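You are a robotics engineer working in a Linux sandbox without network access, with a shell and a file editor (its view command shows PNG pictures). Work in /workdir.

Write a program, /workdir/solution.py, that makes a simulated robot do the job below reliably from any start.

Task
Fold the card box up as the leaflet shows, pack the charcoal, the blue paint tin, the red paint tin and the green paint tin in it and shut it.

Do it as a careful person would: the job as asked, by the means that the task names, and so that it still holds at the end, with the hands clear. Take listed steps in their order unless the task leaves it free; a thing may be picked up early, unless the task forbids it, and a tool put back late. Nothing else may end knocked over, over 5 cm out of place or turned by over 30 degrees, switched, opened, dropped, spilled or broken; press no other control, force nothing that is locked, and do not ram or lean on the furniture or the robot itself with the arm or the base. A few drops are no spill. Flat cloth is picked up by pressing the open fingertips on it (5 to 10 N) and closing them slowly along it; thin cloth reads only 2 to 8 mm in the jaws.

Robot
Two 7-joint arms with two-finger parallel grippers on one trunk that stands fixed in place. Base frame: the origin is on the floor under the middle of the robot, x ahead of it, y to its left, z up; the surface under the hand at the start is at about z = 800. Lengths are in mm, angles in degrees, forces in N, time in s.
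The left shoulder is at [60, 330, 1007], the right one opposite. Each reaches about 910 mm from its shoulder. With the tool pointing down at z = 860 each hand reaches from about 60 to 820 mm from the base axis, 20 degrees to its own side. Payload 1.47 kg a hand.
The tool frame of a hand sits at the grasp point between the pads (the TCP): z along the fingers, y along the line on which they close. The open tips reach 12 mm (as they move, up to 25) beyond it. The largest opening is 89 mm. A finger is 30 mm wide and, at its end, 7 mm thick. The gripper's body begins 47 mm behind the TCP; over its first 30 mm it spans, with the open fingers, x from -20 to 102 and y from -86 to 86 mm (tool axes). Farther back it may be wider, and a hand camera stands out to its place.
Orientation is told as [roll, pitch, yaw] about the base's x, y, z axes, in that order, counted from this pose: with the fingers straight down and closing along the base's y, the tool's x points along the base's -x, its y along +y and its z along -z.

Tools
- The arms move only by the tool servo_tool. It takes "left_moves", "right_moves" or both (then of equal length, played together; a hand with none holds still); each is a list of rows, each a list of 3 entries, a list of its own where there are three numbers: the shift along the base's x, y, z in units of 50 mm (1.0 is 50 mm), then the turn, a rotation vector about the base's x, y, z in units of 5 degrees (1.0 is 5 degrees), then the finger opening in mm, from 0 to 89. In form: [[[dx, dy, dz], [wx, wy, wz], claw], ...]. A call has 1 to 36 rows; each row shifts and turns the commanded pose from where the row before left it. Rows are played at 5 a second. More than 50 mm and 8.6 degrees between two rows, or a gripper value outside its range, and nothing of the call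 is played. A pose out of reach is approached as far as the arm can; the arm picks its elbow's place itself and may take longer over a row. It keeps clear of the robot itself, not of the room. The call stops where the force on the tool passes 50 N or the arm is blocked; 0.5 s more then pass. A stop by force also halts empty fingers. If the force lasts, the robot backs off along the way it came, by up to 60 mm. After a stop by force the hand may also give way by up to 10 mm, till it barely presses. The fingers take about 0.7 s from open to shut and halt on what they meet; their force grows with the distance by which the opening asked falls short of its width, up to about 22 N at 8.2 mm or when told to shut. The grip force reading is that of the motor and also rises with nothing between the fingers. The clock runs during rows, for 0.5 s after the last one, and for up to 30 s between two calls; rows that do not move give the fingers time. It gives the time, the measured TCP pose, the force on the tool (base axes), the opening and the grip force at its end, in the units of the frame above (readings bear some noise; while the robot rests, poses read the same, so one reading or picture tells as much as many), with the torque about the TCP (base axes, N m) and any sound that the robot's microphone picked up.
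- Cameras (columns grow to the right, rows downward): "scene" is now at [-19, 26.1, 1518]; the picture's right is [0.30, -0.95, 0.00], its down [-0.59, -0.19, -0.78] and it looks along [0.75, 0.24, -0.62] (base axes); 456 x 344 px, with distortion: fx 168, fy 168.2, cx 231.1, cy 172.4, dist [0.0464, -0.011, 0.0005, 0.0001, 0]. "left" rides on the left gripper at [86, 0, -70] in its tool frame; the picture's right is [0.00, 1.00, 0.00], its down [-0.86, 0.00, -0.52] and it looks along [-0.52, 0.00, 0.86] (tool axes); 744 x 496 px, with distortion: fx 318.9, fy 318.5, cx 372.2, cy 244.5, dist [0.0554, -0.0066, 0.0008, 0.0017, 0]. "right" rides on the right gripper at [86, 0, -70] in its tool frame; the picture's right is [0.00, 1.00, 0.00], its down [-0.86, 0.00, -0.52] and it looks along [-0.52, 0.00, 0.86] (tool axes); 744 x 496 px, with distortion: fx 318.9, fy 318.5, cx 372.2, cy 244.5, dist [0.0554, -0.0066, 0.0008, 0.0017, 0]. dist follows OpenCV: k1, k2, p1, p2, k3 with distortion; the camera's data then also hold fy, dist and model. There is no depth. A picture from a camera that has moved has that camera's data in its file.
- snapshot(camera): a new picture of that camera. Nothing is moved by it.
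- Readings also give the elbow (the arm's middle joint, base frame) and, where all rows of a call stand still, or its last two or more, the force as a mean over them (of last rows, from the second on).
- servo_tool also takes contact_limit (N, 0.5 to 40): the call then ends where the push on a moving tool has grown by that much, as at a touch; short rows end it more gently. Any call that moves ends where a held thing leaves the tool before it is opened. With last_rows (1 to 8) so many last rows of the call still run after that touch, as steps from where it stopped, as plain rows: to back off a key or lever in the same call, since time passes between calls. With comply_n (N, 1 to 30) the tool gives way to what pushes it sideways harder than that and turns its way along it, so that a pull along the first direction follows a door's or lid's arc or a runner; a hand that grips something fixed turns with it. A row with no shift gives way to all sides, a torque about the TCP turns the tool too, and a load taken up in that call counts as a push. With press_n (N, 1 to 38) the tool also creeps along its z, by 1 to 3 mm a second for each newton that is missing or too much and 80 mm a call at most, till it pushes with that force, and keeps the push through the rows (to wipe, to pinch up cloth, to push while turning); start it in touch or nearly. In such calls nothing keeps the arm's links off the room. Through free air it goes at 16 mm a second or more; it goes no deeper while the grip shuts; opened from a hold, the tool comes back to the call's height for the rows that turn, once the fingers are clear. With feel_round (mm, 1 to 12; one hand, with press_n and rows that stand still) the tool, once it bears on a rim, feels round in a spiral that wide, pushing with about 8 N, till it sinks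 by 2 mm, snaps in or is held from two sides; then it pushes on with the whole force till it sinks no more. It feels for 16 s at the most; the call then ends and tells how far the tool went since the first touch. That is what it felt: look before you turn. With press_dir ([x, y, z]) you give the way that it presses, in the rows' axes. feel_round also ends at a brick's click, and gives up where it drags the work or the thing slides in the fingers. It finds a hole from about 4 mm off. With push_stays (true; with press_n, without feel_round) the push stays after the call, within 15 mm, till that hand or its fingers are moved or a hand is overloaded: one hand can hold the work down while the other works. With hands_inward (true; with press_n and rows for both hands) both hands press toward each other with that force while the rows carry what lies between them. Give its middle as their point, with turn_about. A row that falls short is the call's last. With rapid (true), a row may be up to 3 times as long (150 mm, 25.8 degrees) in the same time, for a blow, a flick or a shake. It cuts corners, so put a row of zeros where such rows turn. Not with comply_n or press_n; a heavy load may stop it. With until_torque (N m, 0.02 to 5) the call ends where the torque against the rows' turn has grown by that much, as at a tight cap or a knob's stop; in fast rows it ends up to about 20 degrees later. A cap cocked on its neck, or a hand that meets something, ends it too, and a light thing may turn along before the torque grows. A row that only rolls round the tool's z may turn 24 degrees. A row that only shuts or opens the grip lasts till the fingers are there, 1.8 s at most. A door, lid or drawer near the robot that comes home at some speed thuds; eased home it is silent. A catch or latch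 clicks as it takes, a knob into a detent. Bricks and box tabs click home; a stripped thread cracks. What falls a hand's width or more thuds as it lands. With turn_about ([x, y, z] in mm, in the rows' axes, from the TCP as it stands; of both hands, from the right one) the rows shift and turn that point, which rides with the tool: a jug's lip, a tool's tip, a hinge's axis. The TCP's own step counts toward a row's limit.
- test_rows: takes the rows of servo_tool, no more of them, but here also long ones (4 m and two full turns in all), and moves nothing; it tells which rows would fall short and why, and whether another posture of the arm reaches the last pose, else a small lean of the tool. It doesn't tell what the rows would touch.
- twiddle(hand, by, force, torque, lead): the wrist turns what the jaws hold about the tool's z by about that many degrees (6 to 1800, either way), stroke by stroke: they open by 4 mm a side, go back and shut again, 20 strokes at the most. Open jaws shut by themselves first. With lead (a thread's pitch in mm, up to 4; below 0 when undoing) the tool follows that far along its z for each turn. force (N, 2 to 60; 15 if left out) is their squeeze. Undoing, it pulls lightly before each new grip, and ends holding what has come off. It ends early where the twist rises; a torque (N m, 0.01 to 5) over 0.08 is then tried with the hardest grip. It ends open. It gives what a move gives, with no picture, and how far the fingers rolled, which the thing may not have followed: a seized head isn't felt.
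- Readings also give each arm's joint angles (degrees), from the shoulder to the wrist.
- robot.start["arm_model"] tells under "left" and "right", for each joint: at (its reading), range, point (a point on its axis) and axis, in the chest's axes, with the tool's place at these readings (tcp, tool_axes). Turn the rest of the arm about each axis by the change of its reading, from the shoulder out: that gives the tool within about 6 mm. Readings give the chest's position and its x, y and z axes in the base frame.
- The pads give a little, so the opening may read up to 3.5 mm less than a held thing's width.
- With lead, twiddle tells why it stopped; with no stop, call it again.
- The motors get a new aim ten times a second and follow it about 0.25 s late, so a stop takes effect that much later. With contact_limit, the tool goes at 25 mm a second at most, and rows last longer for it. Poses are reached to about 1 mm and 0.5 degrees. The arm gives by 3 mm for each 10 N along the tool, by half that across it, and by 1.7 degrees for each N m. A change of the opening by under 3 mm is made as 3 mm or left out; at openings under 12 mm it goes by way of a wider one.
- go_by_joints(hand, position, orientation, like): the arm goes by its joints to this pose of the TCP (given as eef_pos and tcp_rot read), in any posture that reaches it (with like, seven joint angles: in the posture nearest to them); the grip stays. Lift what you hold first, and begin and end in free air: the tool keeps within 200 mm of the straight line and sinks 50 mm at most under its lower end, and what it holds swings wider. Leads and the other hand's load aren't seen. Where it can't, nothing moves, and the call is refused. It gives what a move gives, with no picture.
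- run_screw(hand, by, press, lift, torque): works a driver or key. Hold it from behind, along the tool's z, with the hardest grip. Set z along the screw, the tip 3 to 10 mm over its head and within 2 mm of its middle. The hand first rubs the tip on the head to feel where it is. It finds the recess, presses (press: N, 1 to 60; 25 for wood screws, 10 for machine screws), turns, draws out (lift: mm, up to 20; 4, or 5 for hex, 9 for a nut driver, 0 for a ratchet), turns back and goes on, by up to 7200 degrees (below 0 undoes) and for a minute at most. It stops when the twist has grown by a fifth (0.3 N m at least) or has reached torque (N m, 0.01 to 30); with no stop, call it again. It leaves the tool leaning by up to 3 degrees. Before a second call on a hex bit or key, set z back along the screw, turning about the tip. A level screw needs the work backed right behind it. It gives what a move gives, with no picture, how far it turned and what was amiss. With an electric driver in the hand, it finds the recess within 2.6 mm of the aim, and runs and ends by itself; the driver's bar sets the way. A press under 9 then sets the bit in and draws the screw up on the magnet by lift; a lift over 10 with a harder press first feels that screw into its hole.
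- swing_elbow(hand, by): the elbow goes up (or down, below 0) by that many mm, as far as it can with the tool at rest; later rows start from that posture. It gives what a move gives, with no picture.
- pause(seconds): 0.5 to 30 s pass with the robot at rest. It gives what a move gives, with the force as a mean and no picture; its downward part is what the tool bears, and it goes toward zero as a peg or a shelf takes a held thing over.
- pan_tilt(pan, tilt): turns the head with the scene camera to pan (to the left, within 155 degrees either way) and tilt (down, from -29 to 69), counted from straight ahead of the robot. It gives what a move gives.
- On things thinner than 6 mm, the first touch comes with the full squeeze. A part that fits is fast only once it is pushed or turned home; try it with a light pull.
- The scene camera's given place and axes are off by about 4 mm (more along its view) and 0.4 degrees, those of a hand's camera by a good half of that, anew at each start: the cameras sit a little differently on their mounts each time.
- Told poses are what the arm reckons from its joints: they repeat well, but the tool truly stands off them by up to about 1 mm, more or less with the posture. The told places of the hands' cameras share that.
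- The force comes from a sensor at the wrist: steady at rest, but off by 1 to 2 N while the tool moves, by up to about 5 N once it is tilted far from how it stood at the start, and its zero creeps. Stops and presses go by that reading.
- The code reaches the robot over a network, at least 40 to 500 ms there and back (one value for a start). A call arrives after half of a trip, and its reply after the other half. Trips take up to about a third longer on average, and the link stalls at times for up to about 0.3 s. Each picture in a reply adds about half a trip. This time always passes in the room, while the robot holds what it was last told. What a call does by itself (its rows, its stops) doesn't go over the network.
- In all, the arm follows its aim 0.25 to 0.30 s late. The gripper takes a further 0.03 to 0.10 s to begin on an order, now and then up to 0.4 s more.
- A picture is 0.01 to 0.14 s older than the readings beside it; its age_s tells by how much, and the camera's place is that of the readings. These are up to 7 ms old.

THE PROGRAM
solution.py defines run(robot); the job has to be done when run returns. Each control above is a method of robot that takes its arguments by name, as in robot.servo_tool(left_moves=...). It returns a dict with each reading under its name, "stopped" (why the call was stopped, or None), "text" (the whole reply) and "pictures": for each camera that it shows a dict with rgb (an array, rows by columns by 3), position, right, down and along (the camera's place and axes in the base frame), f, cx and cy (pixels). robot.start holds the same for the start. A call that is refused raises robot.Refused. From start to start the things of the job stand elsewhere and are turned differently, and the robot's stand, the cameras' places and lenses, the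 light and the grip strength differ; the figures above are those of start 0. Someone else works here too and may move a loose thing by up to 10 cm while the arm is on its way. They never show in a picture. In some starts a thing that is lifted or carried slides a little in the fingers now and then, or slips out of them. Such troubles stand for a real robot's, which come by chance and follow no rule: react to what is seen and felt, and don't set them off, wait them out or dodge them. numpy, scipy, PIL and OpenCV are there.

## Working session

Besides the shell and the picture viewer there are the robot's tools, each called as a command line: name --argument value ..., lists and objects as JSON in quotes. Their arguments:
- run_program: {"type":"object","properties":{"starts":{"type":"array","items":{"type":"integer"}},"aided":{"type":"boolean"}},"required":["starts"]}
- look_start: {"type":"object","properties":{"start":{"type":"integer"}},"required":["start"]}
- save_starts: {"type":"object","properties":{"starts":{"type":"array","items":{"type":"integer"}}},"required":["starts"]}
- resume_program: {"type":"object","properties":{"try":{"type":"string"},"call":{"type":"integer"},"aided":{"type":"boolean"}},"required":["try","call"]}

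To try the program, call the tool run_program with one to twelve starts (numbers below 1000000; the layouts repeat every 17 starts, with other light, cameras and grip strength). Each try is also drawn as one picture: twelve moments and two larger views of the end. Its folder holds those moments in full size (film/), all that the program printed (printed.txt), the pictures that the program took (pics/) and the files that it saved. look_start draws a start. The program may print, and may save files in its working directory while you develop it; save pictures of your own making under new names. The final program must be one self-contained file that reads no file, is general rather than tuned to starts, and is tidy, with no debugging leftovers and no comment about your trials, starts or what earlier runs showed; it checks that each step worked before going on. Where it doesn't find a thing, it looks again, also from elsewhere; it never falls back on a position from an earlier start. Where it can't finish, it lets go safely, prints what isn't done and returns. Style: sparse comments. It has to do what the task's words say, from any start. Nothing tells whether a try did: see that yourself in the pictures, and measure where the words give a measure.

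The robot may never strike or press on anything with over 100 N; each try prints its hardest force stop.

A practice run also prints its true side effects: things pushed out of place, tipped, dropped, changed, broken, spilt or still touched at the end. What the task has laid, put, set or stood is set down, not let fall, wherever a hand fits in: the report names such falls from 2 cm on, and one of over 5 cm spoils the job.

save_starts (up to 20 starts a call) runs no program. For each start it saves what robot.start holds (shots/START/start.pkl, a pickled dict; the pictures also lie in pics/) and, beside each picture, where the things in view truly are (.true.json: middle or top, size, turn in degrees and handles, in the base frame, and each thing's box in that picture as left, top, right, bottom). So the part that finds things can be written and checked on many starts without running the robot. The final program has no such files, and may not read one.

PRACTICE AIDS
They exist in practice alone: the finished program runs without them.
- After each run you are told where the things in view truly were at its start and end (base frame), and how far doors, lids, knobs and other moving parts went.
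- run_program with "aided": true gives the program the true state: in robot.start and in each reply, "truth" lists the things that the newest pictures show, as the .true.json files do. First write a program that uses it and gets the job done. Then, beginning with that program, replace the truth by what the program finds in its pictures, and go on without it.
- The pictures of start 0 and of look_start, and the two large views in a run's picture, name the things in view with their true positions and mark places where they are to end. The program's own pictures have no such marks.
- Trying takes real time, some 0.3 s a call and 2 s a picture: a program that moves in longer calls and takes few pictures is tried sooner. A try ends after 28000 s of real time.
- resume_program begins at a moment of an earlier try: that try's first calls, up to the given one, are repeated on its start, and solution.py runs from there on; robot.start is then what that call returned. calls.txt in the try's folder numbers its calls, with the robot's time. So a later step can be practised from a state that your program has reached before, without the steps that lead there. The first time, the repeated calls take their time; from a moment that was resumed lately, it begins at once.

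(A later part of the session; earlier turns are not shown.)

```bash
cd /workdir; cat src/f_pack.py src/g_run.py; cat dev/aid.py dev/m.py dev/t1.py
```

```text
    def support(self, spot):
        """Height of what a thing would lie on there."""
        if np.all(np.abs(self.local(np.r_[spot, 0])[:2]) < [90, 80]):
            return TABLE + 3
        return TABLE + 9 * (cv2.pointPolygonTest(self.board.astype(np.float32), tuple(map(float, spot)), False) > 0)

    def see_goods(self, view, name, hint=None):
        """Notes the goods that the picture shows, and gives the one named."""
        seen = {n: see_thing(view, n, self.support, self.edge, hint if n == name else None) for n in SEATS}
        self.goods.update({n: thing for n, thing in seen.items() if thing and thing.sure})
        return seen[name]

    def find(self, name):
        """Looks for a thing where it was last, then over the board, the box and round about."""
        last, board, hint = self.goods.pop(name, None), np.r_[self.board.mean(0), TABLE], None
        spots = [last.centre] * 2 if last else []
        spots += [board, place(self.pose, [0, -90, 0]), place(self.pose, [0, 0, 0]), board, board - Y * 130, board - X * 110, board + X * 80]
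        for k, spot in enumerate(spots * 2):
            for turn in ((0, -50, 50)[k % 3], (-55, 10, -10)[k % 3]):
                try:
                    view = self.view('right', spot, bearing(spot - SHOULDER['right']) + turn, 260 if hint else 340, 89)
                except Blocked:
                    break
                hint = self.see_goods(view, name, hint)
                if not hint or hint.sure:
                    break
                spot = hint.centre
            if hint and hint.sure:
                return hint
            hint = None
        raise Failed('it is not to be seen')

    def is_packed(self, name):
        thing = self.goods.get(name)
        return name in self.laid and thing and np.all(np.abs(self.local(thing.points) - [0, 3, 16]) < [94, 81, 22])

    def clutter(self, name):
        """Points of the walls and of the other goods."""
        corners = [(-90, 78), (-90, -74), (90, -74), (90, -84), (-90, -84), (90, -74), (90, 78), (-90, 78)]
        points = [place(self.pose, np.linspace((*a, 0), (*b, 0), 30)) for a, b in zip(corners, corners[1:])]
        points[-1] = points[-1][np.abs(self.local(points[-1])[:, 0]) > 32]
        for other, thing in self.goods.items():
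            rim = cv2.convexHull(thing.points[:, :2].astype(np.float32))[:, 0]
            points += [np.linspace((*a, TABLE), (*b, TABLE), 12) for a, b in zip(rim, np.roll(rim, 1, 0)) if other != name]
        return np.concatenate(points)

    def plan_grasp(self, name):
        """The camera's side, the tool's lean, which is kept for setting down, and the room beside the thing."""
        thing = self.goods[name]
        away, around = bearing(thing.centre - SHOULDER['right']), self.clutter(name) - thing.centre
        sides = bearing(thing.axes[:, 0]) + np.array([0, 180]) if name == 'charcoal' else away + np.arange(-90, 90, 10)
        room = lambda a: np.abs(around @ heading(a + 90))[np.abs(around @ heading(a)) < 19].min(initial=99) - breadth(name) / 2
        side = min(sides, key=lambda a: abs(wrap(a - away)) + 20 * max(0, 28 - room(a)))
        camera, seat, pads = heading(side), place(self.pose, [*SEATS[name], 8]), Z * tip(breadth(name))
        for lean in range(0, 26, 2):
            R, Q = tool(camera, lean, camera), rot(Z, self.pose[2]) @ tool(X, lean, X)
            if max(stretch('right', thing.centre + Z * 30 - R @ pads, R), stretch('right', seat - Q @ pads, Q)) < 634:
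                return camera, lean, room(side)
        return camera, 0, room(side)

    def nudge(self, name):
        """Draws a thing by its top away from what crowds it, which also lays it flat if it leans or stands on edge."""
        hand, thing = 'right', self.goods[name]
        clutter = self.clutter(name)
        gap = lambda spot: np.linalg.norm((thing.points[:, None] + spot - thing.centre - clutter)[..., :2], axis=2).min()
        ways = ROUND if abs(thing.axes[2, 2]) > 0.5 else [unit(thing.axes[:, 2] * [e, e, 0]) for e in (1, -1)]
        way = max(ways, key=lambda w: sum(gap(thing.centre + w * d) for d in (8, 16, 24)))
        R = tool(heading(bearing(thing.centre - SHOULDER[hand])))
        over = lambda z: (*within_reach(hand, np.r_[thing.centre[:2], z], R, Z * tip(0)), 0)
        self.fly(hand, over(TABLE + 110), 130)
        self.path(hand, [over(thing.points[:, 2].max() + 8)], step=15)
        if self.path(hand, [over(thing.centre[2])], step=2, contact_limit=1.5):
            self.path(hand, [(self.aim[hand][0] + way * 28, None, None)], step=4, press_n=3, press_dir=[0, 0, -1])
        self.shift(hand, Z * 90)

    def pick(self, name):
        """Takes a thing up once a look from right above shows that it still lies there. Gives the tool's lean, or None."""
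        hand, width, thing = 'right', breadth(name), self.goods[name]

        def over(z, g):
            R = tool(camera, lean, camera)
            return (*within_reach(hand, thing.centre + Z * (z - 10 + 15 * sin(lean)), R, Z * tip(width)), g)
        for _ in range(4):
            camera, lean, room = self.plan_grasp(name)
            self.fly(hand, over(90, 89), 130)
            before, thing = thing, self.see_goods(self.snap(hand), name, None if thing.flat else thing)
            thing = thing if thing and thing.sure else self.find(name)
            if np.linalg.norm(thing.centre - before.centre) < 8:
                break
        camera, lean, room = self.plan_grasp(name)
        if room < 14 or abs(thing.axes[2, 2]) < 0.95:
            return self.nudge(name)
        opening = width + 2 * np.clip(room - 15, 3, 11)
        self.fly(hand, over(70, opening))
        self.lower(hand, [over(25, opening), over(3.5, opening)])
        self.grip(hand, width - 5)
        if self.width(hand) < width - 4:
            self.grip(hand, opening)
            return self.shift(hand, Z * 90) or None
        self.carrying = True
        self.shift(hand, Z * 32, step=12)
        return lean

    def put(self, name, lean):
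        hand, width, (x, y) = 'right', breadth(name), SEATS[name]
        over = lambda y, z: self.at(hand, [x, y, z + 15 * sin(lean)], tool(X, lean, X), width)[:2] + (width - 5,)
        if self.fingertips(hand)[1] < -125:
            self.fly(hand, over(-140, 48))
            self.path(hand, [over(-128, 76), over(y, 76)], step=18)
        else:
            self.fly(hand, over(y, 80), 90)
        if self.width(hand) < width - 4:
            raise Slipped('it slipped from the fingers')
        self.lower(hand, [over(y, 24)])
        self.set_down(24)
        self.laid.add(name)

    def set_down(self, depth):
        self.shift('right', -Z * depth, contact_limit=3, step=2 if depth < 30 else 5)
        self.carrying = False
        self.grip('right', self.width('right') + 8, 2)
        self.shift('right', Z * 100, step=25)

    def pack(self, name):
        if name not in self.goods:
            self.find(name)
        if not self.is_packed(name):
            self.laid.discard(name)
            lean = self.pick(name)
            if lean is not None:
                self.put(name, lean)
            self.goods.pop(name)
            self.see_goods(self.look('right'), name)
            if name not in self.goods:
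                self.find(name)
        return self.is_packed(name)

    def shut(self):
        """The left hand swings the lid over from behind; the right one steadies the box and tucks the flap in."""
        R, Q = tool(-Y, 55, -Y), tool(Y, 50, Y)

        def behind(back, lid, r=120):
            u = lambda a: np.array([0, cos(a), sin(a)])
            clear = 1.5 + 15 * abs(sin(back + lid + 55))
            return self.at('left', np.array([0, 81.5, 1.5]) + 51 * u(back) + r * u(back + lid) - clear * u(back + lid + 90), R)
        front = lambda y, z, g=0: self.at('right', [0, y, z], Q, g)
        self.fly('right', front(-140, 90, 60), 150)
        self.path('right', [front(-110, 32, 60), front(-92, 27, 60)], step=12)
        self.fly('left', self.at('left', [0, 380, 170], R), 230)
        self.path('left', [self.at('left', [0, y, z], R) for y, z in ((350, 50), (320, 24), (262, 24))], step=20)
        self.path('left', [behind(a, 0, np.interp(a, [20, 60], [140, 125])) for a in np.arange(20, 86, 5)], step=18)
        near = 18 if self.fold['lid'] > 45 else 48
        self.fold['lid'] = 60
        self.path('left', [behind(90, 0, near + 2), behind(90, 20, near)], step=12)
        self.wait(4)
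        if self.path('left', [behind(90, b, np.interp(b, [20, 64], [near, 62])) for b in np.arange(24, 69, 4)], contact_limit=14):
            raise Blocked('a wing does not go in')
        self.path('right', [front(-125, 32, 60), front(-125, 76), front(-95, 76), front(-85, 70), front(-77.5, 68)], step=8)
        self.path('left', [behind(90, b, 62) for b in range(70, 83, 2)])
        self.path('right', [front(-90, 68)], step=1.5)
        self.path('right', [front(-120, 75), front(-120, 32, 60), front(-92, 27, 60)], step=15)
        rest = self.force('left')
        self.path('left', [behind(90, 82, 100), behind(90, 84, 135), behind(90, 90, 135)], step=10)
        for b in (92, 94, 96, 98):
            self.path('left', [behind(90, b, 135)], step=6)
            if np.linalg.norm(self.force('left') - rest) > 9:
                break
        self.wait(15)
        self.shift('left', Z * 20, step=4)
        self.shift('left', Z * 90)
        self.path('right', [front(-140, 60, 60), front(-170, 140, 60)])
        self.park('right')
        self.wait(5)
        self.fold.update(back=88, lid=92, flap=87)
        view = self.view('left', place(self.pose, [8, 0, 20]), 0, 320)
        pose, _, clear = read_box(view, self.pose, self.fold)
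        if clear > 0.45 and lid_is_down(view, pose):
            self.pose = pose
            return True
        self.fold['lid'] = 60
        self.look('left', -60)

    def step(self, what, action, *arguments):
        for _ in range(7 if action == self.pack else 3):
            try:
                self.keep_station()
                if action(*arguments):
                    return
            except (Blocked, self.robot.Refused) as trouble:
                print(f'{what}: {trouble}')
                self.back_off(isinstance(trouble, Slipped))
                self.park('right')
                self.look('left')
        raise Failed('it did not work')

    def keep_station(self):
        """Draws the box back if it has been moved far."""
        if self.station is not None and max(np.linalg.norm((self.pose - self.station)[:2]) / 40, abs(wrap(self.pose[2])) / 10) > 1:
            if self.fold['front'] > 70:
                self.draw_tray(self.station[0])
            elif self.fold['front'] < 8:
                self.bring(self.station[0])

    def back_off(self, empty=False):
        self.aim = {hand: self.measured(hand) for hand in SHOULDER}
        if self.carrying and not empty:
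            self.set_down(110)
        self.carrying = False
        for hand in SHOULDER:
            self.holding[hand] = 'loose' if self.aim[hand][0][2] < TABLE + 200 else None
            self.let_go(hand)

    def lay_out(self):
        self.bring(self.edge + 167)
        self.park('left')
        self.calibrate('right', (70, 0, -80), -60)
        self.park('right')
        return True

    def steps(self):
        yield 'find the box and the goods', self.survey
        yield 'draw the card into place', self.lay_out
        for name in ('side-', 'side+'):
            yield 'fold up the sides', self.fold_side, name
        for name in ('ear-+', 'ear++', 'ear+-', 'ear--'):
            yield 'fold in the ears', self.fold_ear, name
        yield 'raise the front wall', self.raise_front
        yield 'roll the inner wall into its slots', self.roll_front
        yield 'raise the back wall', lambda: self.draw_tray(self.edge + 155)
        yield 'raise the back wall', self.raise_back
        for name in ('wing-', 'wing+'):
            yield 'fold the wings', self.fold_wing, name
        yield 'fold the flap', self.fold_flap
        yield 'stand the lid up', lambda: self.draw_tray(np.clip(470, self.edge + 110, self.edge + 155))
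        yield 'stand the lid up', self.raise_lid
        for name in SEATS:
            yield f'pack the {name}' + ' paint tin' * (name != 'charcoal'), self.pack, name
        yield 'shut the lid', self.shut


def run(robot):
    job = Job(robot)
    steps = list(job.steps())
    try:
        while steps:
            job.step(*steps[0])
            steps.pop(0)
        print('The box is folded, packed and shut.')
    except Exception as trouble:
        print(f'{steps[0][0]}: {trouble}')
        print('Not done:', ', '.join(dict.fromkeys(step[0] for step in steps)))
        try:
            job.back_off()
        except (Failed, robot.Refused) as trouble:
            print('The hands may not be clear:', trouble)
import pickle, sys, traceback
np.set_printoptions(precision=1, suppress=True, linewidth=200)
NAMES={'left side':'side-','right side':'side+','left front ear':'ear--','right front ear':'ear+-','left back ear':'ear-+','right back ear':'ear++','front wall':'front','wall top':'top','inner wall':'inner','back wall':'back','lid':'lid','left lid wing':'wing-','right lid wing':'wing+','lid flap':'flap'}
class Dev(Job):
    SHOW=('lid','back','flap','wing-','wing+','front','top','inner')
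    def __init__(s,robot):
        s.th={}; s.now={}; s.true={}; s.log=[]; s.n=0; s.last={}
        super().__init__(robot); s.note(robot.start); s.n=0
    def note(s,r):
        super().note(r); s.n+=1
        if 'truth' in r:
            s.now={t['name']:t for t in r['truth']}; s.th.update(s.now)
            for n,t in s.now.items():
                if n[9:] in NAMES: s.true[NAMES[n[9:]]]=t['now']
        if r.get('stopped') and 'as was asked' not in r['stopped']: print('   STOPPED:',str(r['stopped'])[:100])
        for l in r['text'].split('\n'):
            if 'reach' in l or 'heard' in l or 'clear of' in l: print('   !!',s.n,l[:160])
        return r
    def tp(s):
        t=s.th.get('card box'); return None if t is None else np.array([*t['centre'][:2],t['yaw']],float)
    def say(s,tag):
        ch={k:round(v) for k,v in s.true.items() if abs(v-s.last.get(k,0))>1.5}; s.last.update({k:s.true[k] for k in ch})
        e='' if s.pose is None or s.tp() is None else np.r_[(s.pose-s.tp())[:2],wrap(s.pose[2]-s.tp()[2])]
        print(f"{s.n:3d} {s.state['time_s']:4.0f}s",tag,s.tp(),'err',e,' '.join(f'{k}={v}' for k,v in ch.items()))
    def snap(s,c):
        v=super().snap(c)
        s.log.append(dict(n=s.n,cam=c,edge=s.edge,board=s.board,pic={k:x for k,x in v.data.items() if k!='rgb'},mount=v.mount.copy(),true=dict(s.true),now=s.now,th=dict(s.th),pose=None if s.pose is None else s.pose.copy(),fold=dict(s.fold),state={k:x for k,x in s.state.items() if k not in('pictures','truth','arm_model')}))
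        return v
    def look(s,hand,y=20,asked=None):
        n=s.n; v=super().look(hand,y,asked); k=sum(e['n']>n for e in s.log)
        if k>1: print('   look took',k,'FALSE')
        if asked: print('      asked',asked,s.fold[asked],'true',s.true.get(asked))
        return v
    def see_goods(s,view,name,hint=None):
        t=super().see_goods(view,name,hint); tr=s.now.get(name if name=='charcoal' else name+' paint tin')
        print('      see',name,t and (s.local(t.centre),t.flat,t.sure,round(float(t.miss),1)),t and tr and t.centre-tr['centre'],tr and tr['tilt'])
        return t
    def put(s,name,lean):
        print('      held',s.width('right'),s.state['right_gripper_force'],lean); return super().put(name,lean)
    def st(s,t):
        s.snap('scene'); print('  ',t,' '.join(f"{NAMES[n[9:]]}={x['now']:.0f}" for n,x in s.now.items() if NAMES.get(n[9:]) in s.SHOW),s.tp(),s.force('left'),s.force('right'),s.fingertips('right'),round(s.width('right'),1))
    def resume(s,edge,board=None):
        s.edge=edge; s.pose=s.tp(); s.fold.update(s.true); t=s.th.get('goods board') or board and dict(centre=board,yaw=board[2])
        if t: s.board=place([*t['centre'][:2],t['yaw']],[[75,140,0],[-75,140,0],[-75,-140,0],[75,-140,0]])[:,:2]
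def traced(name):
    f=getattr(Job,name)
    def g(s,*a,**k):
        r=f(s,*a,**k); s.say(name+' '+' '.join(str(x) for x in a[:2] if isinstance(x,(str,int)))+(f' -> {r:.1f}' if isinstance(r,float) else ' FALSE' if r is not None and not r else '')); return r
    setattr(Dev,name,g)
for n in TRACE: traced(n)
def run(robot):
    out=sys.stdout; sys.stdout=open('trace.txt','w')
    s=Dev(robot)
    try: main(s)
    except Exception: traceback.print_exc(file=sys.stdout); s.say('end')
    sys.stdout.close(); sys.stdout=out; print(*[l[:110] for l in open('trace.txt') if any(k in l for k in ('FALSE','STOPPED','Failed','Error','reach',' shut '))][-8:],sep='')
    pickle.dump(s.log,open('log.pkl','wb'))
TRACE='survey calibrate slide crack fold_side fold_ear raise_front roll_front draw_tray raise_back fold_wing fold_flap raise_lid nudge pack shut'.split()
def main(s):
    for st in s.steps(): s.step(*st)
    print(s.mount)
TRACE=[]
def main(s):
    s.snap('scene'); s.resume(420); s.pose=np.array([528.4,51.3,-0.5]); s.SHOW=('flap','lid','back','wing+','wing-','ear++','ear-+','side+','side-')
    old=s.path
    def path(hand,way,*a,**k):
        if 'contact_limit' in k:
            s.st('pre')
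            for i in range(0,len(way),2):
                r=old(hand,way[i:i+2],*a,**k); s.st(f'{i}'); print('       L',s.fingertips('left'))
                if r: s.view('right',place(s.pose,[0,50,60]),0,280,above=200); return r
        else: return old(hand,way,*a,**k)
    s.path=path
    s.shut()
```

```bash
cd /workdir; cat src/b_sight.py; cat dev/tr.sh dev/sheet.py dev/ls.py; ls runs | tail; ls runs/081_start9 runs/081_start9/film runs/081_start9/pics; cat runs/081_start9/trace.txt
```

```text
class View:
    """A picture with its camera; mount corrects the camera's told place and axes."""

    def __init__(self, picture, mount=np.zeros(6)):
        self.data, self.mount = picture, mount
        self.rgb = np.asarray(picture['rgb'], np.float32)
        self.axes = np.array([picture['right'], picture['down'], picture['along']])
        self.eye = np.array(picture['position'], float)
        self.grey = np.log(self.rgb.mean(2) + 12)
        soft = cv2.GaussianBlur(self.rgb, (0, 0), 1.2)
        brown = (soft[..., 0] - soft[..., 2] > 0.09 * soft[..., 0] + 4).astype(np.uint8)
        brown = cv2.morphologyEx(brown, cv2.MORPH_CLOSE, np.ones((7, 7), np.uint8))
        self.brown = cv2.erode(brown, np.ones((9, 9), np.uint8)).astype(np.float32)
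        soft = cv2.GaussianBlur(self.grey, (0, 0), 0.8)
        u, v = cv2.Sobel(soft, -1, 1, 0) / 8, cv2.Sobel(soft, -1, 0, 1) / 8
        a, b, c = (cv2.GaussianBlur(k, (0, 0), 2) for k in (u * u, v * v, u * v))
        self.dashes = np.sqrt(np.maximum((a + b) / 2 - np.hypot((a - b) / 2, c), 0))
        self.near_brown = cv2.dilate(self.brown, np.ones((17, 17), np.uint8))

    def project(self, points, mount=None):
        mount, c = self.mount if mount is None else mount, self.data
        d = ((points - self.eye) @ self.axes.T - mount[:3]) @ Rotation.from_rotvec(mount[3:], degrees=True).as_matrix()
        x, y = np.moveaxis(d[..., :2] / np.maximum(d[..., 2:], 1), -1, 0)
        k1, k2, p1, p2, k3 = c['dist']
        r = np.minimum(x * x + y * y, 3)
        u = x * k + 2 * p1 * x * y + p2 * (r + 2 * x * x)
        v = y * k + 2 * p2 * x * y + p1 * (r + 2 * y * y)
        return np.stack([u * c['f'] + c['cx'], v * c['fy'] + c['cy']], -1)

    def on_plane(self, pixels, z):
        """Where the pixels' rays meet a level plane."""
        c = self.data
        lens = np.array([[c['f'], 0, c['cx']], [0, c['fy'], c['cy']], [0, 0, 1]])
        flat = cv2.undistortPoints(pixels.astype(float)[:, None], lens, np.array(c['dist'], float))[:, 0]
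        rays = np.c_[flat, np.ones(len(flat))] @ self.axes
        return self.eye + rays * (z - self.eye[2]) / np.minimum(rays[:, 2:], -1e-3)

    def plane(self, xs, ys, z):
        """Pixels of a level grid; rows run along x, columns along y."""
        return self.project(np.stack(np.broadcast_arrays(xs[:, None], ys[None], float(z)), -1))


def sample(image, pixels):
    flat = pixels.reshape(-1, *pixels.shape[-2:]).astype(np.float32)
    return cv2.remap(image, flat, None, cv2.INTER_LINEAR).reshape(pixels.shape[:-1] + image.shape[2:])


def find_table_edge(view):
    """x of the bench's front edge: the strongest straight step from dark to bright."""
    xs, ys = np.arange(180., 680, 2), np.arange(-200., 700, 6)
    grey = sample(view.grey, view.plane(xs, ys, TABLE))
    grey[grey < 3.6] = np.nan
    step = grey[4:] - grey[:-4]
    seen = np.isfinite(step)
    score = np.clip(np.nan_to_num(step), -0.4, 0.4).sum(1) / np.maximum(seen.sum(1), 40)
    score = gaussian_filter1d(score, 1)
    return xs[score.argmax() + 2] if score.max() > 0.15 else None


def search_box(view, found, centre, span, yaws):
    """The pose, anywhere within span of centre, at which the level creases and cut edges fit the picture best."""
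    half, m = int((span + 340) / 2), int(span / 2)
    axis, layers = np.arange(-half, half + 1) * 2., {}
    for _, kind, ends in found:
        run = np.abs(ends[1] - ends[0])
        if kind != STEP and run.max() > 8 * np.median(run):
            layers.setdefault((kind, 3 + 7 * round((ends[:, 2].mean() - 3) / 7)), []).append((run.argmax(), ends))
    planes = {}
    for kind, z in layers:
        pixels = view.plane(centre[0] + axis, centre[1] + axis, TABLE + z)
        planes[kind, z] = np.dstack([sample(image, pixels) for image in
                                     ((-view.dashes, view.near_brown) if kind == CUT else (view.grey, view.brown))])
    best = (-1, None)
    for yaw in yaws:
        total, turn = 0, cv2.getRotationMatrix2D((half, half), -float(yaw), 1)
        for layer, lines in layers.items():
            grey, brown = cv2.split(cv2.warpAffine(planes[layer], turn, (len(axis), len(axis))))
            for k in {k for k, _ in lines}:
                g, b = (grey, brown) if k == 0 else (grey.T.copy(), brown.T)
                g = cv2.GaussianBlur(g, (0, 0), sigmaX=1, sigmaY=4)
                dark = np.minimum(np.roll(g, 3, 1), np.roll(g, -3, 1)) - g
                sums = np.cumsum(np.tanh(np.maximum(dark, 0) / 0.03) * b, 0)
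                for ends in (ends for along, ends in lines if along == k):
                    a, c = np.sort(np.round(ends[:, k] / 2).astype(int)) + half - m
                    j = int(round(ends[:, 1 - k].mean() / 2)) + half - m
                    part = (sums[c:c + 2 * m + 1] - sums[a:a + 2 * m + 1])[:, j:j + 2 * m + 1]
                    total = total + (part.T if k else part)
        i, j = np.unravel_index(total.argmax(), total.shape)
        if total[i, j] > best[0]:
            best = total[i, j], np.r_[centre[:2] + rot(Z, yaw)[:2, :2] @ [2. * (i - m), 2. * (j - m)], yaw]
    return best[1]


def pieces(found, length=30):
    ends, kinds = [], []
    for _, kind, (a, b) in found:
        n = max(1, round(np.linalg.norm(b - a) / length))
        ends += [[a + (b - a) * k / n, a + (b - a) * (k + 1) / n] for k in range(n)]
        kinds += [kind] * n
    return np.array(ends), np.array(kinds)


OFFSETS = np.arange(-32, 32.1, 0.5)


def responses(view, ends, kinds):
    """How strongly each piece's kind of mark shows at OFFSETS (mm) across it, whether card is seen there, and pixels per mm across."""
    a, b = np.moveaxis(view.project(ends), 1, 0)
    normal = (b - a)[:, ::-1] * [1, -1] / (np.linalg.norm(b - a, axis=1, keepdims=True) + 1e-6)
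    normal *= view.data['f'] / np.maximum((ends.mean(1) - view.eye) @ view.axes[2], 30)[:, None]
    along = a[:, None] + (b - a)[:, None] * np.linspace(0.03, 0.97, 16)[:, None]
    pixels = along[:, :, None] + normal[:, None, None] * OFFSETS[:, None]
    grey, dashes = sample(view.grey, pixels).mean(1), np.sqrt(sample(view.dashes, pixels)).mean(1) ** 2
    soft = gaussian_filter1d(grey, 2.2)
    left, right = np.roll(soft, 8, 1) - soft, np.roll(soft, -8, 1) - soft
    slope = np.abs(gaussian_filter1d(grey, 1.6, order=1))
    strength = np.choose(kinds[:, None], [np.minimum((left + right) / 2, 2 * np.minimum(left, right)) / 0.035,
                                          (dashes - np.maximum(np.roll(dashes, 12, 1), np.roll(dashes, -12, 1))) / 0.025,
                                          (slope - gaussian_filter1d(slope, 8)) / 0.012])
    seen = np.where(kinds[:, None] == CREASE, sample(view.brown, pixels).min(1), sample(view.near_brown, pixels).min(1))
    return np.maximum(strength, 0) * seen, seen > 0.5, normal


def match_marks(view, found, pose):
    """Finds the marks near pose. Gives the better pose, the matches, how clearly they show and their sum."""
    ends, kinds = pieces(found)
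    middle, rows = ends.mean(1), np.arange(len(ends))
    strength, seen, normal = responses(view, place(pose, ends), kinds)
    trust = np.where(kinds == STEP, 0.6, 1)
    vote = np.tanh(strength) * trust[:, None]
    pixel, across = view.project(place(pose, middle)), normal / (normal ** 2).sum(1, keepdims=True)
    slope = np.array([((view.project(place(pose + d, middle)) - pixel) * across).sum(1) for d in np.eye(3)])
    tries = np.mgrid[-12:13, -12:13, -4:4.1:0.5].reshape(3, -1).T
    index = np.clip(np.round((tries @ slope - OFFSETS[0]) * 2).astype(int), 12, len(OFFSETS) - 13)
    best = (maximum_filter1d(vote, 3)[rows, index].sum(1) - np.linalg.norm(tries * [1, 1, 2], axis=1) * 0.06).argmax()
    window = index[best][:, None] + np.arange(-5, 6)
    peak = strength[rows[:, None], window]
    weight = np.maximum(peak - 0.6 * peak.max(1, keepdims=True), 0) + 1e-9
    offset = (weight * OFFSETS[window]).sum(1) / weight.sum(1)
    votes = vote[rows[:, None], window[:, 3:-3]].max(1)
    is_x = np.abs(ends[:, 1] - ends[:, 0]).argmax(1) == 1
    clear = min(votes[k].sum() / ((trust * seen[rows, index[best]])[k].sum() + 1.5) for k in (is_x, ~is_x))
    return pose + tries[best], (view, middle, pixel + normal * offset[:, None], across, np.tanh(peak.max(1)) * trust), clear, votes.sum()


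def solve(matches, pose, mount=None):
    """Least squares over the matches for the pose and, where one is given, the camera's mount."""
    def misses(p):
        own = None if mount is None else p[3:]
        out = [((v.project(place(p, m), own) - px) * n).sum(1) * w for v, m, px, n, w in matches]
        return np.concatenate(out + [(p[:3] - pose) * 0.02] + ([] if mount is None else [p[3:] / [4, 4, 5, .5, .5, .5]]))
    return least_squares(misses, np.r_[pose, [] if mount is None else mount], loss='soft_l1', f_scale=0.5).x


def carried_by(hinge):
    return ('lid', 'flap', 'wing+', 'wing-') if hinge == 'back' else (hinge,)


def find_angle(view, pose, fold, name, angles):
    """The angle at which a raised panel's marks show best, and how clearly."""
    scores = []
    for a in angles:
        ends, kinds = pieces([mark for mark in marks({**fold, name: a}) if mark[0] in carried_by(name)])
        strength, seen, _ = responses(view, place(pose, ends), kinds)
        k = len(OFFSETS) // 2
        scores.append([np.tanh(strength[:, k] / w).sum() / max(seen[:, k].sum(), 0.6 * len(ends)) for w in (1, 4)])
    clear, sharp = gaussian_filter1d(np.array(scores), 0.7, axis=0).T
    return angles[sharp.argmax()], clear[sharp.argmax()]


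def read_box(view, pose, fold, asked=None):
    """Pose and angles of the box, which may have been moved; the panel asked for may stand anywhere. None if it is not seen clearly."""
    fold, known = dict(fold), [mark for mark in marks(fold) if mark[0] not in carried_by(asked)]
    near = match_marks(view, known, pose)
    far = match_marks(view, known, search_box(view, known, pose, 130, pose[2] + np.arange(-36, 37, 2)))
    pose = (far if far[3] > 1.12 * near[3] else near)[0]
    loose = [name for name in ('side-', 'side+', *EARS) if fold[name] > 50] if fold['front'] < 70 else ['back'] * (fold['flap'] > 20 > fold['lid'])
    for name in loose:
        low, high = (max(-1, fold[name] - 8), fold[name] + 8) if name == 'back' else (max(52, fold[name] - 16), fold[name] + 16)
        angle, clear = find_angle(view, pose, fold, name, np.arange(low, high, 1.))
        fold[name] = angle if clear > 0.55 else fold[name]
    if asked:
        angle, clear = find_angle(view, pose, fold, asked, np.arange(*{'back': (0, 70), 'flap': (22, 88)}.get(asked, (52, 112)), 1.))
        fold[asked] = angle if clear > 0.55 else 0
    pose, found, clear, _ = match_marks(view, marks(fold), pose)
    return solve([found], pose), fold, clear


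def lid_is_down(view, pose):
    """A lid that is down leaves a dark gap along the front wall and hides neither side wall's top."""
    gap = [('floor', CREASE, np.array([[-75, -72.5, 51.5], [75, -72.5, 51.5]]))]
    tops = [('floor', CUT, np.array([[x, -72, 52.5], [x, -12, 52.5]])) for x in (-91.5, 91.5)]
    ends, kinds = pieces(gap + tops)
    strength = responses(view, place(pose, ends), kinds)[0][:, np.abs(OFFSETS) <= 3].max(1)
    return np.sort(strength[kinds == CREASE])[1] > 8 and strength[kinds == CUT].min() > 0.5


def colours(view):
    """Brightness and two log colour ratios (blue to red, green to the others), relative to wood and card."""
    r, g, b = np.moveaxis(np.log(cv2.GaussianBlur(view.rgb, (0, 0), 0.7) + 8), -1, 0)
    split = np.dstack([(r + g + b) / 3, b - r, g - (r + b) / 2]).astype(np.float32)
    wood = split[:280][view.brown[:280] > 0.5]
    return split - np.median(wood[wood[:, 0] >= np.median(wood[:, 0])], 0) if len(wood) else split * 0


def find_board(view):
    """Corners of the blue-grey board that the goods lie on."""
    xs, ys = np.arange(200., 900, 2), np.arange(-600., 400, 2)
    light, blue, _ = np.moveaxis(cv2.GaussianBlur(sample(colours(view), view.plane(xs, ys, TABLE + 9)), (0, 0), 1), -1, 0)
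    mask = ((blue > 0.32) & (blue < 0.9) & (light > -0.85) & (light < 0.04)).astype(np.uint8)
    _, labels, stats, _ = cv2.connectedComponentsWithStats(cv2.morphologyEx(mask, cv2.MORPH_OPEN, np.ones((3, 3), np.uint8)))
    for k in 1 + np.argsort(-stats[1:, 4])[:3]:
        box = cv2.minAreaRect((np.argwhere(labels == k) * 2. + [xs[0], ys[0]]).astype(np.float32))
        if 135 < min(box[1]) < 175 and 255 < max(box[1]) < 305:
            return cv2.boxPoints(box).astype(float)


ROUND = np.array([heading(a) for a in range(0, 360, 15)])
TIN = np.concatenate([ROUND * r + Z * z for r, z in ((23, 10.5), (24, 9), (24, 3), (22, -8), (10, -10.5))])
STICKS = np.mgrid[-1:2:2, -1:2:2, -1:2:2].reshape(3, -1).T * [54.5, 18, 10.]


class Thing:
    """A tin or the charcoal fitted to its outlines: lying flat on the given height, or else in any pose."""

    def __init__(self, name, sightings, start, flat_on=None):
        shape = STICKS if name == 'charcoal' else TIN
        turn = lambda p: Rotation.from_rotvec([*p[3:5], 0], degrees=True).as_matrix() @ rot(Z, p[5])
        full = lambda p: p if flat_on is None else np.r_[p[:2], flat_on + shape[:, 2].max(), 0, 0, p[5:]]

        def misses(p):
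            own = full(p)
            points = shape @ turn(own).T + own[:3]
            out = [((view.project(points) @ ROUND[:, :2].T).max(0) - reach) * ((own[:3] - view.eye) @ view.axes[2]) / view.data['f'] + p[6]
                   for view, reach in sightings]
            return np.concatenate(out + [(p - np.r_[start, 0]) * [0, 0, 0.1, 0.01, 0.01, 0.002, 5]])
        fit = least_squares(misses, np.r_[start, 0], loss='soft_l1', f_scale=0.7, x_scale=[1, 1, 1, 3, 3, 3, 1], max_nfev=30)
        self.sightings, self.numbers, self.miss = sightings, full(fit.x)[:6], np.sqrt(np.mean(fit.fun[:-7] ** 2))
        self.centre, self.axes = self.numbers[:3], turn(self.numbers)
        self.points = shape @ self.axes.T + self.centre
        self.flat = flat_on is not None
        self.sure = self.flat or len(sightings) > 1


def outlines(view, name):
    """Outlines of the whole blobs that have the thing's colour, at several strictnesses."""
    light, blue, green = np.moveaxis(colours(view), -1, 0)
    masks = {'charcoal': [(light < dark) & (blue > 0.22) for dark in (-0.9, -1.2, -1.5)],
             'blue': [(blue > least) & (green < 0) for least in (0.9, 1.15)],
             'red': [(green < -least) & (blue < 0.2) for least in (0.22, 0.35)],
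             'green': [green > least for least in (0.16, 0.26)]}
    for mask in masks[name]:
        mask = binary_fill_holes(cv2.morphologyEx(mask.astype(np.uint8), cv2.MORPH_CLOSE, np.ones((3, 3), np.uint8))).astype(np.uint8)
        core = cv2.morphologyEx(mask, cv2.MORPH_OPEN, cv2.getStructuringElement(cv2.MORPH_ELLIPSE, (11, 11)))
        for outline in cv2.findContours(mask & cv2.dilate(core, np.ones((5, 5), np.uint8)), cv2.RETR_EXTERNAL, cv2.CHAIN_APPROX_NONE)[0]:
            if outline.min() > 0 and np.all(outline.max(0) < np.array(mask.shape[::-1]) - 1):
                yield outline[:, 0]


def see_thing(view, name, support, edge, earlier=None):
    """The thing as it fits best. One that does not lie flat is only sure once a second picture bears it out."""
    flat, odd = [], []
    for outline in outlines(view, name):
        rim = view.on_plane(outline, TABLE + 20)[:, :2].astype(np.float32)
        (middle, sides, turn), area = cv2.minAreaRect(rim), cv2.contourArea(rim)
        if not (edge < middle[0] < edge + 420 and abs(middle[1]) < 750 and (1900 < area < 9000 if name == 'charcoal' else 800 < area < 4200)):
            continue
        seen, turn = [(view, (outline @ ROUND[:, :2].T).max(0) + 0.5)], turn + 90 * (sides[1] > sides[0])
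        flat.append(Thing(name, seen, np.r_[middle, TABLE + 20, 0, 0, turn], support(middle)))
        if flat[-1].miss > 1.4:
            tilts = [heading(turn) * 90, heading(turn + 90)] if name == 'charcoal' else ROUND[::6] * 55
            if earlier and np.linalg.norm(earlier.centre[:2] - middle) < 40:
                seen = earlier.sightings[-1:] + seen
            odd += [Thing(name, seen, np.r_[middle, TABLE + 25, tilt[:2], turn]) for tilt in tilts]
    fits = [fit for fit in flat if fit.miss <= 1.4] or [fit for fit in odd if fit.miss < 1.8 and TABLE < fit.centre[2] < TABLE + 75]
    return min(fits, key=lambda fit: fit.miss, default=None)


cut -c1-${3:-140} /workdir/runs/$1*/trace.txt | sed -n "${2:-1,\$}p"
import sys,glob,cv2,numpy as np
run=glob.glob(f'runs/{sys.argv[1]}*')[0]; fs=sorted(glob.glob(run+'/pics/*.png'))[3:]
idx=eval(sys.argv[2]); sc=float(sys.argv[3]) if len(sys.argv)>3 else 0.6
ims=[]
for i in idx:
    im=cv2.resize(cv2.imread(fs[i]),(int(744*sc),int(496*sc)),interpolation=cv2.INTER_AREA); cv2.putText(im,f'{i%len(fs)} '+fs[i].split('/')[-1][:-4],(5,15),0,.5,(0,255,255),1); ims.append(im)
n=int(1500//(744*sc))
while len(ims)%n: ims.append(ims[0]*0)
cv2.imwrite('dev/s.png',np.vstack([np.hstack(ims[k:k+n]) for k in range(0,len(ims),n)]))
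import sys; sys.path.insert(0,'dev')
from data import *
for e in load(sys.argv[1]): print(e['i'],e['n'],e['cam'][0],e['tp'],' '.join(f'{k}={x:.0f}' for k,x in e['tf'].items() if abs(x)>2 and (len(sys.argv)>2)))
076_start6
077_start3
078_start3
079_start1
079_start10
079_start7
080_start14
080_start2
080_start9
081_start9
runs/081_start9:
calls.txt
film
film.png
log.pkl
pics
printed.txt
solution.py
trace.txt

runs/081_start9/film:
00_0s.png
01_41s.png
02_93s.png
03_133s.png
04_214s.png
05_309s.png
06_486s.png
07_674s.png
08_839s.png
09_909s.png
10_913s.png
11_930s.png

runs/081_start9/pics:
458_right.json
458_right.png
459_scene.json
459_scene.png
467_scene.json
467_scene.png
469_scene.json
469_scene.png
471_scene.json
471_scene.png
473_scene.json
473_scene.png
475_scene.json
475_scene.png
477_scene.json
477_scene.png
479_scene.json
479_scene.png
   pre lid=20 back=90 wing+=86 ear++=90 wing-=87 [529.  53.   0.] [-0.8  3.7 -1.4] [ 0.3 -2.5 -0.6] [ -0.2 -93.1  28. ] 60.1
   0 lid=27 back=90 ear++=90 ear-+=90 wing+=86 [529.  52.   0.] [-1.2  4.  -1.3] [-0.1 -2.8 -0.7] [ -0.2 -93.2  28.1] 60.5
       L [ 1.7 62.3 97.9]
   2 lid=34 back=90 wing+=86 ear++=90 wing-=87 [530.  52.   0.] [-1.4  5.2 -1. ] [ 0.4 -3.  -0.3] [ -0.1 -93.5  28.1] 60.5
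       L [ 2.2 54.8 95.9]
   4 lid=40 back=90 wing+=86 ear++=90 ear-+=90 [530.  51.   0.] [-1.5  6.5  0.1] [ 0.5 -3.5 -0.3] [  0.  -93.6  28.2] 60.5
       L [ 2.4 48.9 95.2]
   6 lid=40 back=91 wing+=86 ear++=92 ear-+=92 [531.  49.  -1.] [-2.1 10.3  4.1] [ 0.4 -6.1 -0.2] [  0.8 -95.7  28.1] 60.5
       L [ 4.5 46.1 95.3]
   8 lid=40 back=91 ear++=99 wing+=85 ear-+=99 [532.  46.  -1.] [-3.1 15.6  9.3] [ 0.9 -8.7  0. ] [  1.6 -98.   28.1] 60.9
       L [ 5.9 43.4 95. ]
   10 lid=40 back=91 ear++=109 wing+=83 wing-=87 [534.  43.  -1.] [-3.3 17.7 17. ] [ -0.3 -13.6   1. ] [   2.2 -101.4   28.6] 61.1
       L [ 8.4 39.6 95.2]
   STOPPED: stopped in row 4 (right hand): the held thing left the tool; the commanded pose is now the measured 
   STOPPED: stopped in row 7 (left hand): the force on the tool passed its limit at 53 N (the readings are from 
Traceback (most recent call last):
  File "solution.py", line 1327, in run
    try: main(s)
         ~~~~^^^
  File "solution.py", line 1273, in main
    s.shut()
    ~~~~~~^^
  File "solution.py", line 1183, in shut
    self.path('left', [behind(90, 82, 100), behind(90, 84, 135), behind(90, 90, 135)], step=10)
    ~~~~~~~~~^^^^^^^^^^^^^^^^^^^^^^^^^^^^^^^^^^^^^^^^^^^^^^^^^^^^^^^^^^^^^^^^^^^^^^^^^^^^^^^^^^
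  File "solution.py", line 1271, in path
    else: return old(hand,way,*a,**k)
                 ~~~^^^^^^^^^^^^^^^^^
  File "solution.py", line 519, in path
    return self.play({hand: self.rows(hand, way, step, turn)}, **options)
           ~~~~~~~~~^^^^^^^^^^^^^^^^^^^^^^^^^^^^^^^^^^^^^^^^^^^^^^^^^^^^^
  File "solution.py", line 515, in play
    raise Blocked(stop)
<run_path>.Blocked: stopped in row 7 (left hand): the force on the tool passed its limit at 53 N (the readings are from after the stop); the commanded pose is now the measured one
 27  930s end [550.  18.  -7.] err [-21.6  33.3   6.5] flap=70 top=87 wing-=87 wing+=82 lid=39 ear++=100 side+=90 inner=92 ear-+=100 side-=90 front=90 ear--=90 ear+-=90 back=91
```

```bash
cd /workdir; python3 - <<'E'
import cv2,glob,numpy as np
fs=sorted(glob.glob('runs/081_start9/pics/*scene.png'))
ims=[]
for f in [fs[0],fs[2],fs[4],fs[-1]]:
    im=cv2.imread(f); print(im.shape)
    ims.append(cv2.resize(im[110:230,170:330],None,fx=4.5,fy=4.5,interpolation=cv2.INTER_CUBIC))
cv2.imwrite('dev/s.png',np.vstack([np.hstack(ims[:2]),np.hstack(ims[2:])]))
E
ls runs/080_start9/pics | tail -20; ls start0/pics; ls runs/080_start9/film
```

```text
(344, 456, 3)
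(344, 456, 3)
(344, 456, 3)
(344, 456, 3)
413_right.json
413_right.png
415_right.json
415_right.png
427_right.json
427_right.png
430_right.json
430_right.png
442_right.json
442_right.png
444_right.json
444_right.png
457_right.json
457_right.png
472_left.json
472_left.png
487_left.json
487_left.png
502_left.json
502_left.png
000_left.json
000_left.png
000_right.json
000_right.png
000_scene.json
000_scene.png
00_0s.png
01_41s.png
02_79s.png
03_117s.png
04_167s.png
05_240s.png
06_309s.png
07_438s.png
08_604s.png
09_755s.png
10_884s.png
11_1004s.png
```

View /workdir/dev/s.png

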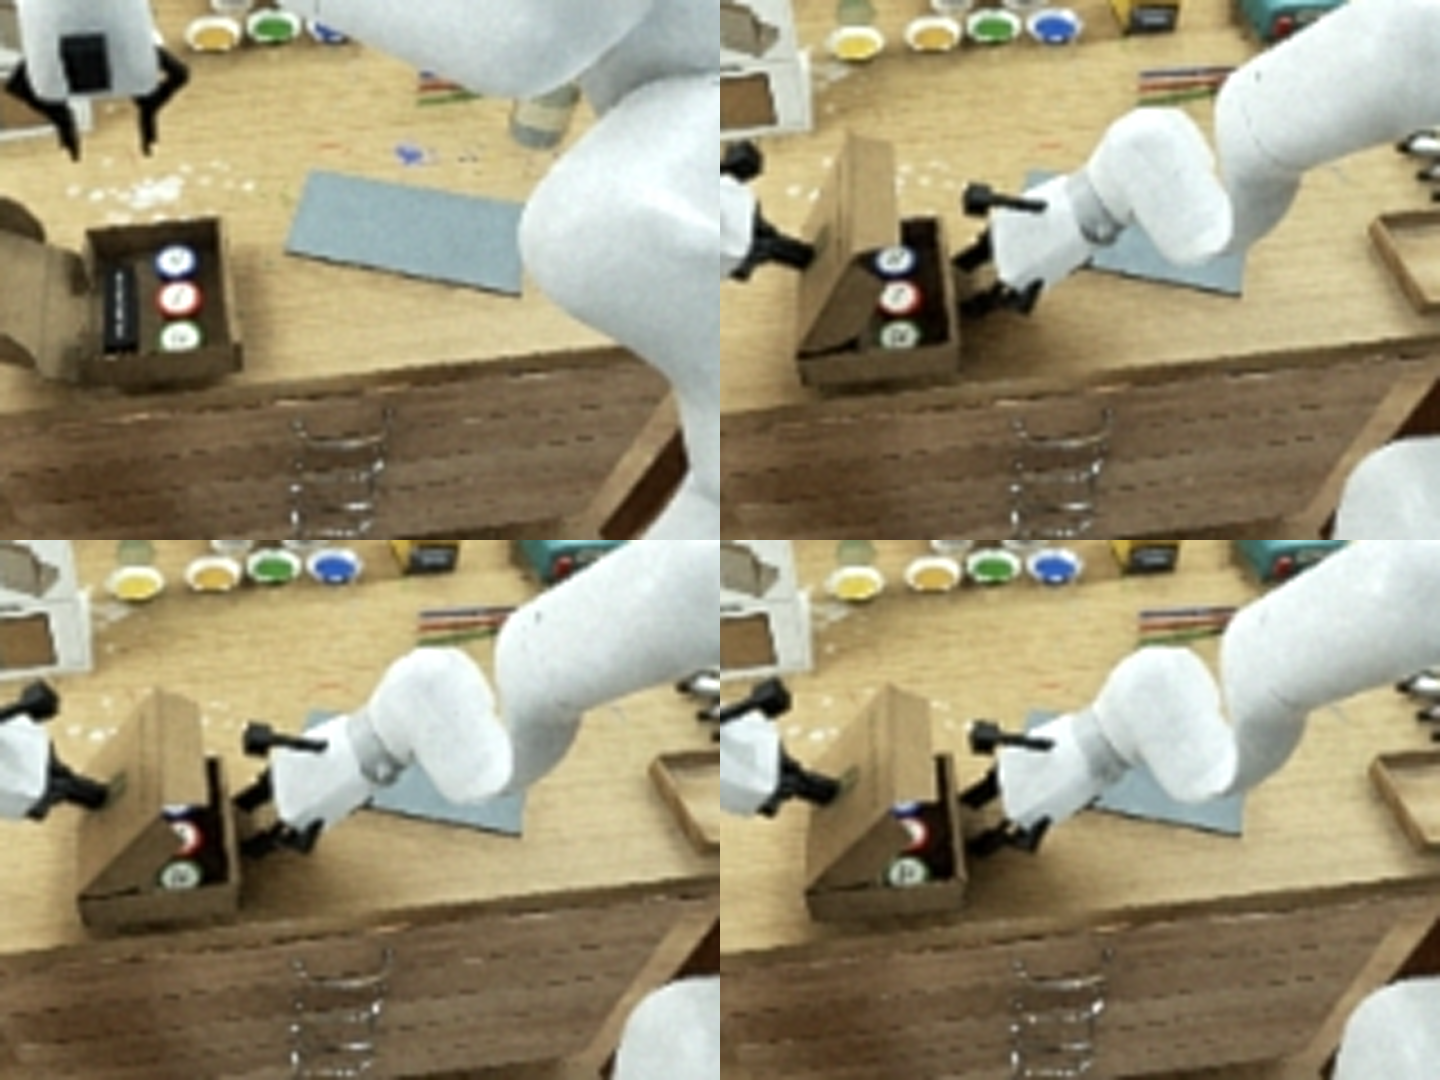

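View /workdir/runs/081_start9/film/11_930s.png

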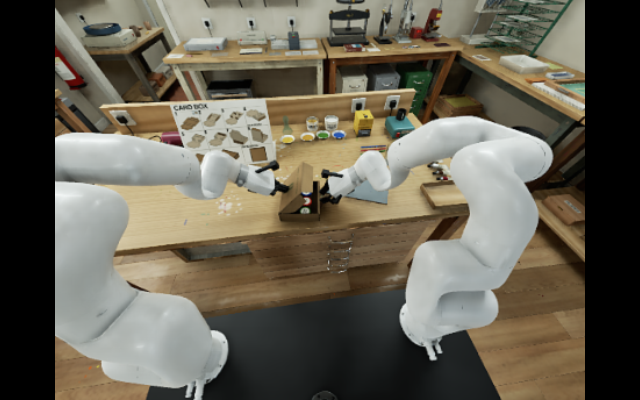

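```bash
cd /workdir; for r in runs/05[4-9]* runs/07[6-9]* runs/080*; do echo "== $r"; grep -h -i "wing" $r/trace.txt 2>/dev/null | cut -c1-170 | tail -7; done
```

```text
== runs/054_start16
== runs/055_start16
== runs/056_start16
== runs/057_start16
== runs/058_start16
== runs/059_start10
== runs/059_start3
302  692s fold_wing wing- [625.  48.   0.] err [0. 0. 0.] wing-=87
310  711s crack left -> 0.6 [625.  48.   0.] err [0. 0. 0.] wing+=28
319  733s fold_wing wing+ [625.  48.   0.] err [0. 0. 0.] wing+=86
   in flap=106 lid=74 back=90 wing+=88 [580.  49.   0.] [-2.7  4.2 10.6] [-0.5 -4.3 -0.5]
   stop flap=96 lid=81 back=90 wing-=88 [580.  50.   0.] [ 1.3 -0.6  1.3] [-0.9 -3.2 -0.4]
   pressed flap=88 lid=92 wing+=88 wing-=88 [580.  53.   0.] [-3.6  1.9 13.3] [-0.5 -0.5 -0.9]
441  990s shut  [581.  53.   0.] err [0. 0. 0.] wing+=88 ear++=90 flap=87 lid=92 back=88
== runs/059_start6
== runs/059_start8
== runs/076_start6
== runs/077_start3
== runs/078_start3
== runs/079_start1
244  545s crack left -> 0.6 [572.  62.   0.] err [ 0. -1.  0.] wing-=26
253  567s fold_wing wing- [572.  62.   0.] err [0. 0. 0.] wing-=88
261  585s crack left -> 0.1 [572.  62.   0.] err [0. 0. 0.] wing+=29
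271  608s fold_wing wing+ [572.  62.   0.] err [0. 0. 0.] wing+=87
   in flap=105 top=85 lid=74 front=90 inner=94 back=90 wing-=88 [531.  57.   0.] [-2.4  5.9  9. ] [ 0.  -3.4 -0.6] [ -0.6 -79.   67.5] 0.0
   stop front=90 top=85 inner=94 lid=78 flap=98 back=90 wing-=88 [531.  57.   0.] [1.5 2.7 3.3] [-0.5 -3.7  0.2] [ -0.4 -93.9  26.5] 60.1
   pressed front=90 top=85 inner=94 flap=88 lid=92 wing-=88 wing+=88 [531.  60.   0.] [-5.5  4.1 16.7] [ 0.1  0.1 -0.7] [ -1.5 -91.5  27.3] 60.1
== runs/079_start10
267  593s fold_wing wing- [624.  50.  -1.] err [0. 0. 0.] wing-=85
275  611s crack left -> -1.5 [624.  51.   0.] err [ 0. -1. -1.] wing+=28
284  633s fold_wing wing+ [624.  51.   0.] err [0. 0. 0.] wing+=86
   in flap=105 top=84 lid=74 front=90 inner=95 back=90 wing-=88 [582.  49.   0.] [-2.7  5.5  9.7] [-0.3 -3.3 -0.3] [ -0.  -80.2  67.8] 0.0
   stop front=90 top=84 inner=95 flap=96 lid=80 back=90 wing-=88 [582.  51.   0.] [0.7 2.3 2.7] [-0.5 -4.1  0.4] [  0.  -95.1  26.7] 60.0
   pressed front=90 top=84 inner=95 flap=88 lid=92 wing-=88 wing+=88 [582.  53.   0.] [-4.   3.  12.7] [ 0.   0.  -0.1] [ -0.4 -92.6  27.3] 60.0
421  906s shut  [582.  53.   0.] err [0. 0. 0.] ear-+=90 wing-=88 flap=87 lid=93 back=89 wing+=88 ear++=90
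== runs/079_start7
238  629s crack left -> 0.8 [423. 103.   0.] err [ 0. -1.  0.] wing-=26
247  654s fold_wing wing- [424. 102.   0.] err [0. 0. 0.] wing-=88
256  676s crack left -> -0.6 [423. 103.   0.] err [ 1. -1.  0.] wing+=27
265  701s fold_wing wing+ [423. 103.   0.] err [0. 0. 0.] wing+=87
   in flap=104 top=80 lid=76 front=90 inner=99 back=90 wing-=88 [425. 107.   0.] [-4.6  7.  10.8] [ 0.4 -4.3  0.1] [ -0.7 -78.8  67. ] 0.0
   stop front=90 top=80 inner=99 flap=96 lid=81 back=90 wing-=88 [425. 108.   0.] [-0.1  1.8  1.9] [-0.1 -2.5  0.4] [ -0.2 -92.5  27.7] 60.0
   pressed front=90 top=80 inner=99 flap=88 lid=92 wing-=88 wing+=88 [425. 109.   0.] [-6.8  3.8 15.7] [ 0.2 -0.1  0.4] [ -0.7 -91.6  28. ] 60.0
== runs/080_start14
277  728s crack left -> 0.4 [525. 143.  -1.] err [0.1 0.8 0.7] back=3 wing-=23
      asked wing- 83.0 true 85.9
286  753s fold_wing wing- [526. 142.  -1.] err [-0.1  1.7  0. ] wing-=86
296  779s crack left -> -1.5 [525. 143.  -1.] err [0.9 0.7 0. ] wing+=28
      asked wing+ 87.0 true 86.1
305  804s fold_wing wing+ [525. 143.  -1.] err [0.2 1.1 0.2] wing+=86
== runs/080_start2
275  675s crack left -> -0.9 [472. 112.   0.] err [-2.   2.  -0.1] wing-=26
      asked wing- 86.0 true 88.3
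284  698s fold_wing wing- [472. 112.   0.] err [-1.2  2.6 -0.3] wing-=88
294  723s crack left -> 0.8 [472. 113.   0.] err [-1.2  1.6 -0.3] wing+=28
      asked wing+ 86.0 true 86.3
303  747s fold_wing wing+ [472. 113.   0.] err [-1.5  1.8 -0.4] wing+=86
461 1136s shut  [473. 119.  -1.] err [-0.8  0.2 -0.7] ear-+=90 back=88 lid=93 ear++=90 flap=87 wing+=88
== runs/080_start9
292  654s fold_wing wing- [573.  46.   0.] err [-0.8  1.8  0.1] wing-=87
301  676s crack left -> 0.7 [573.  46.   0.] err [-0.8  1.8  0.1] wing+=28
      asked wing+ 85.0 true 85.8
310  698s fold_wing wing+ [573.  46.   0.] err [-1.   1.7  0.1] wing+=86
shut the lid: a wing does not go in
shut the lid: a wing does not go in
shut the lid: a wing does not go in
```

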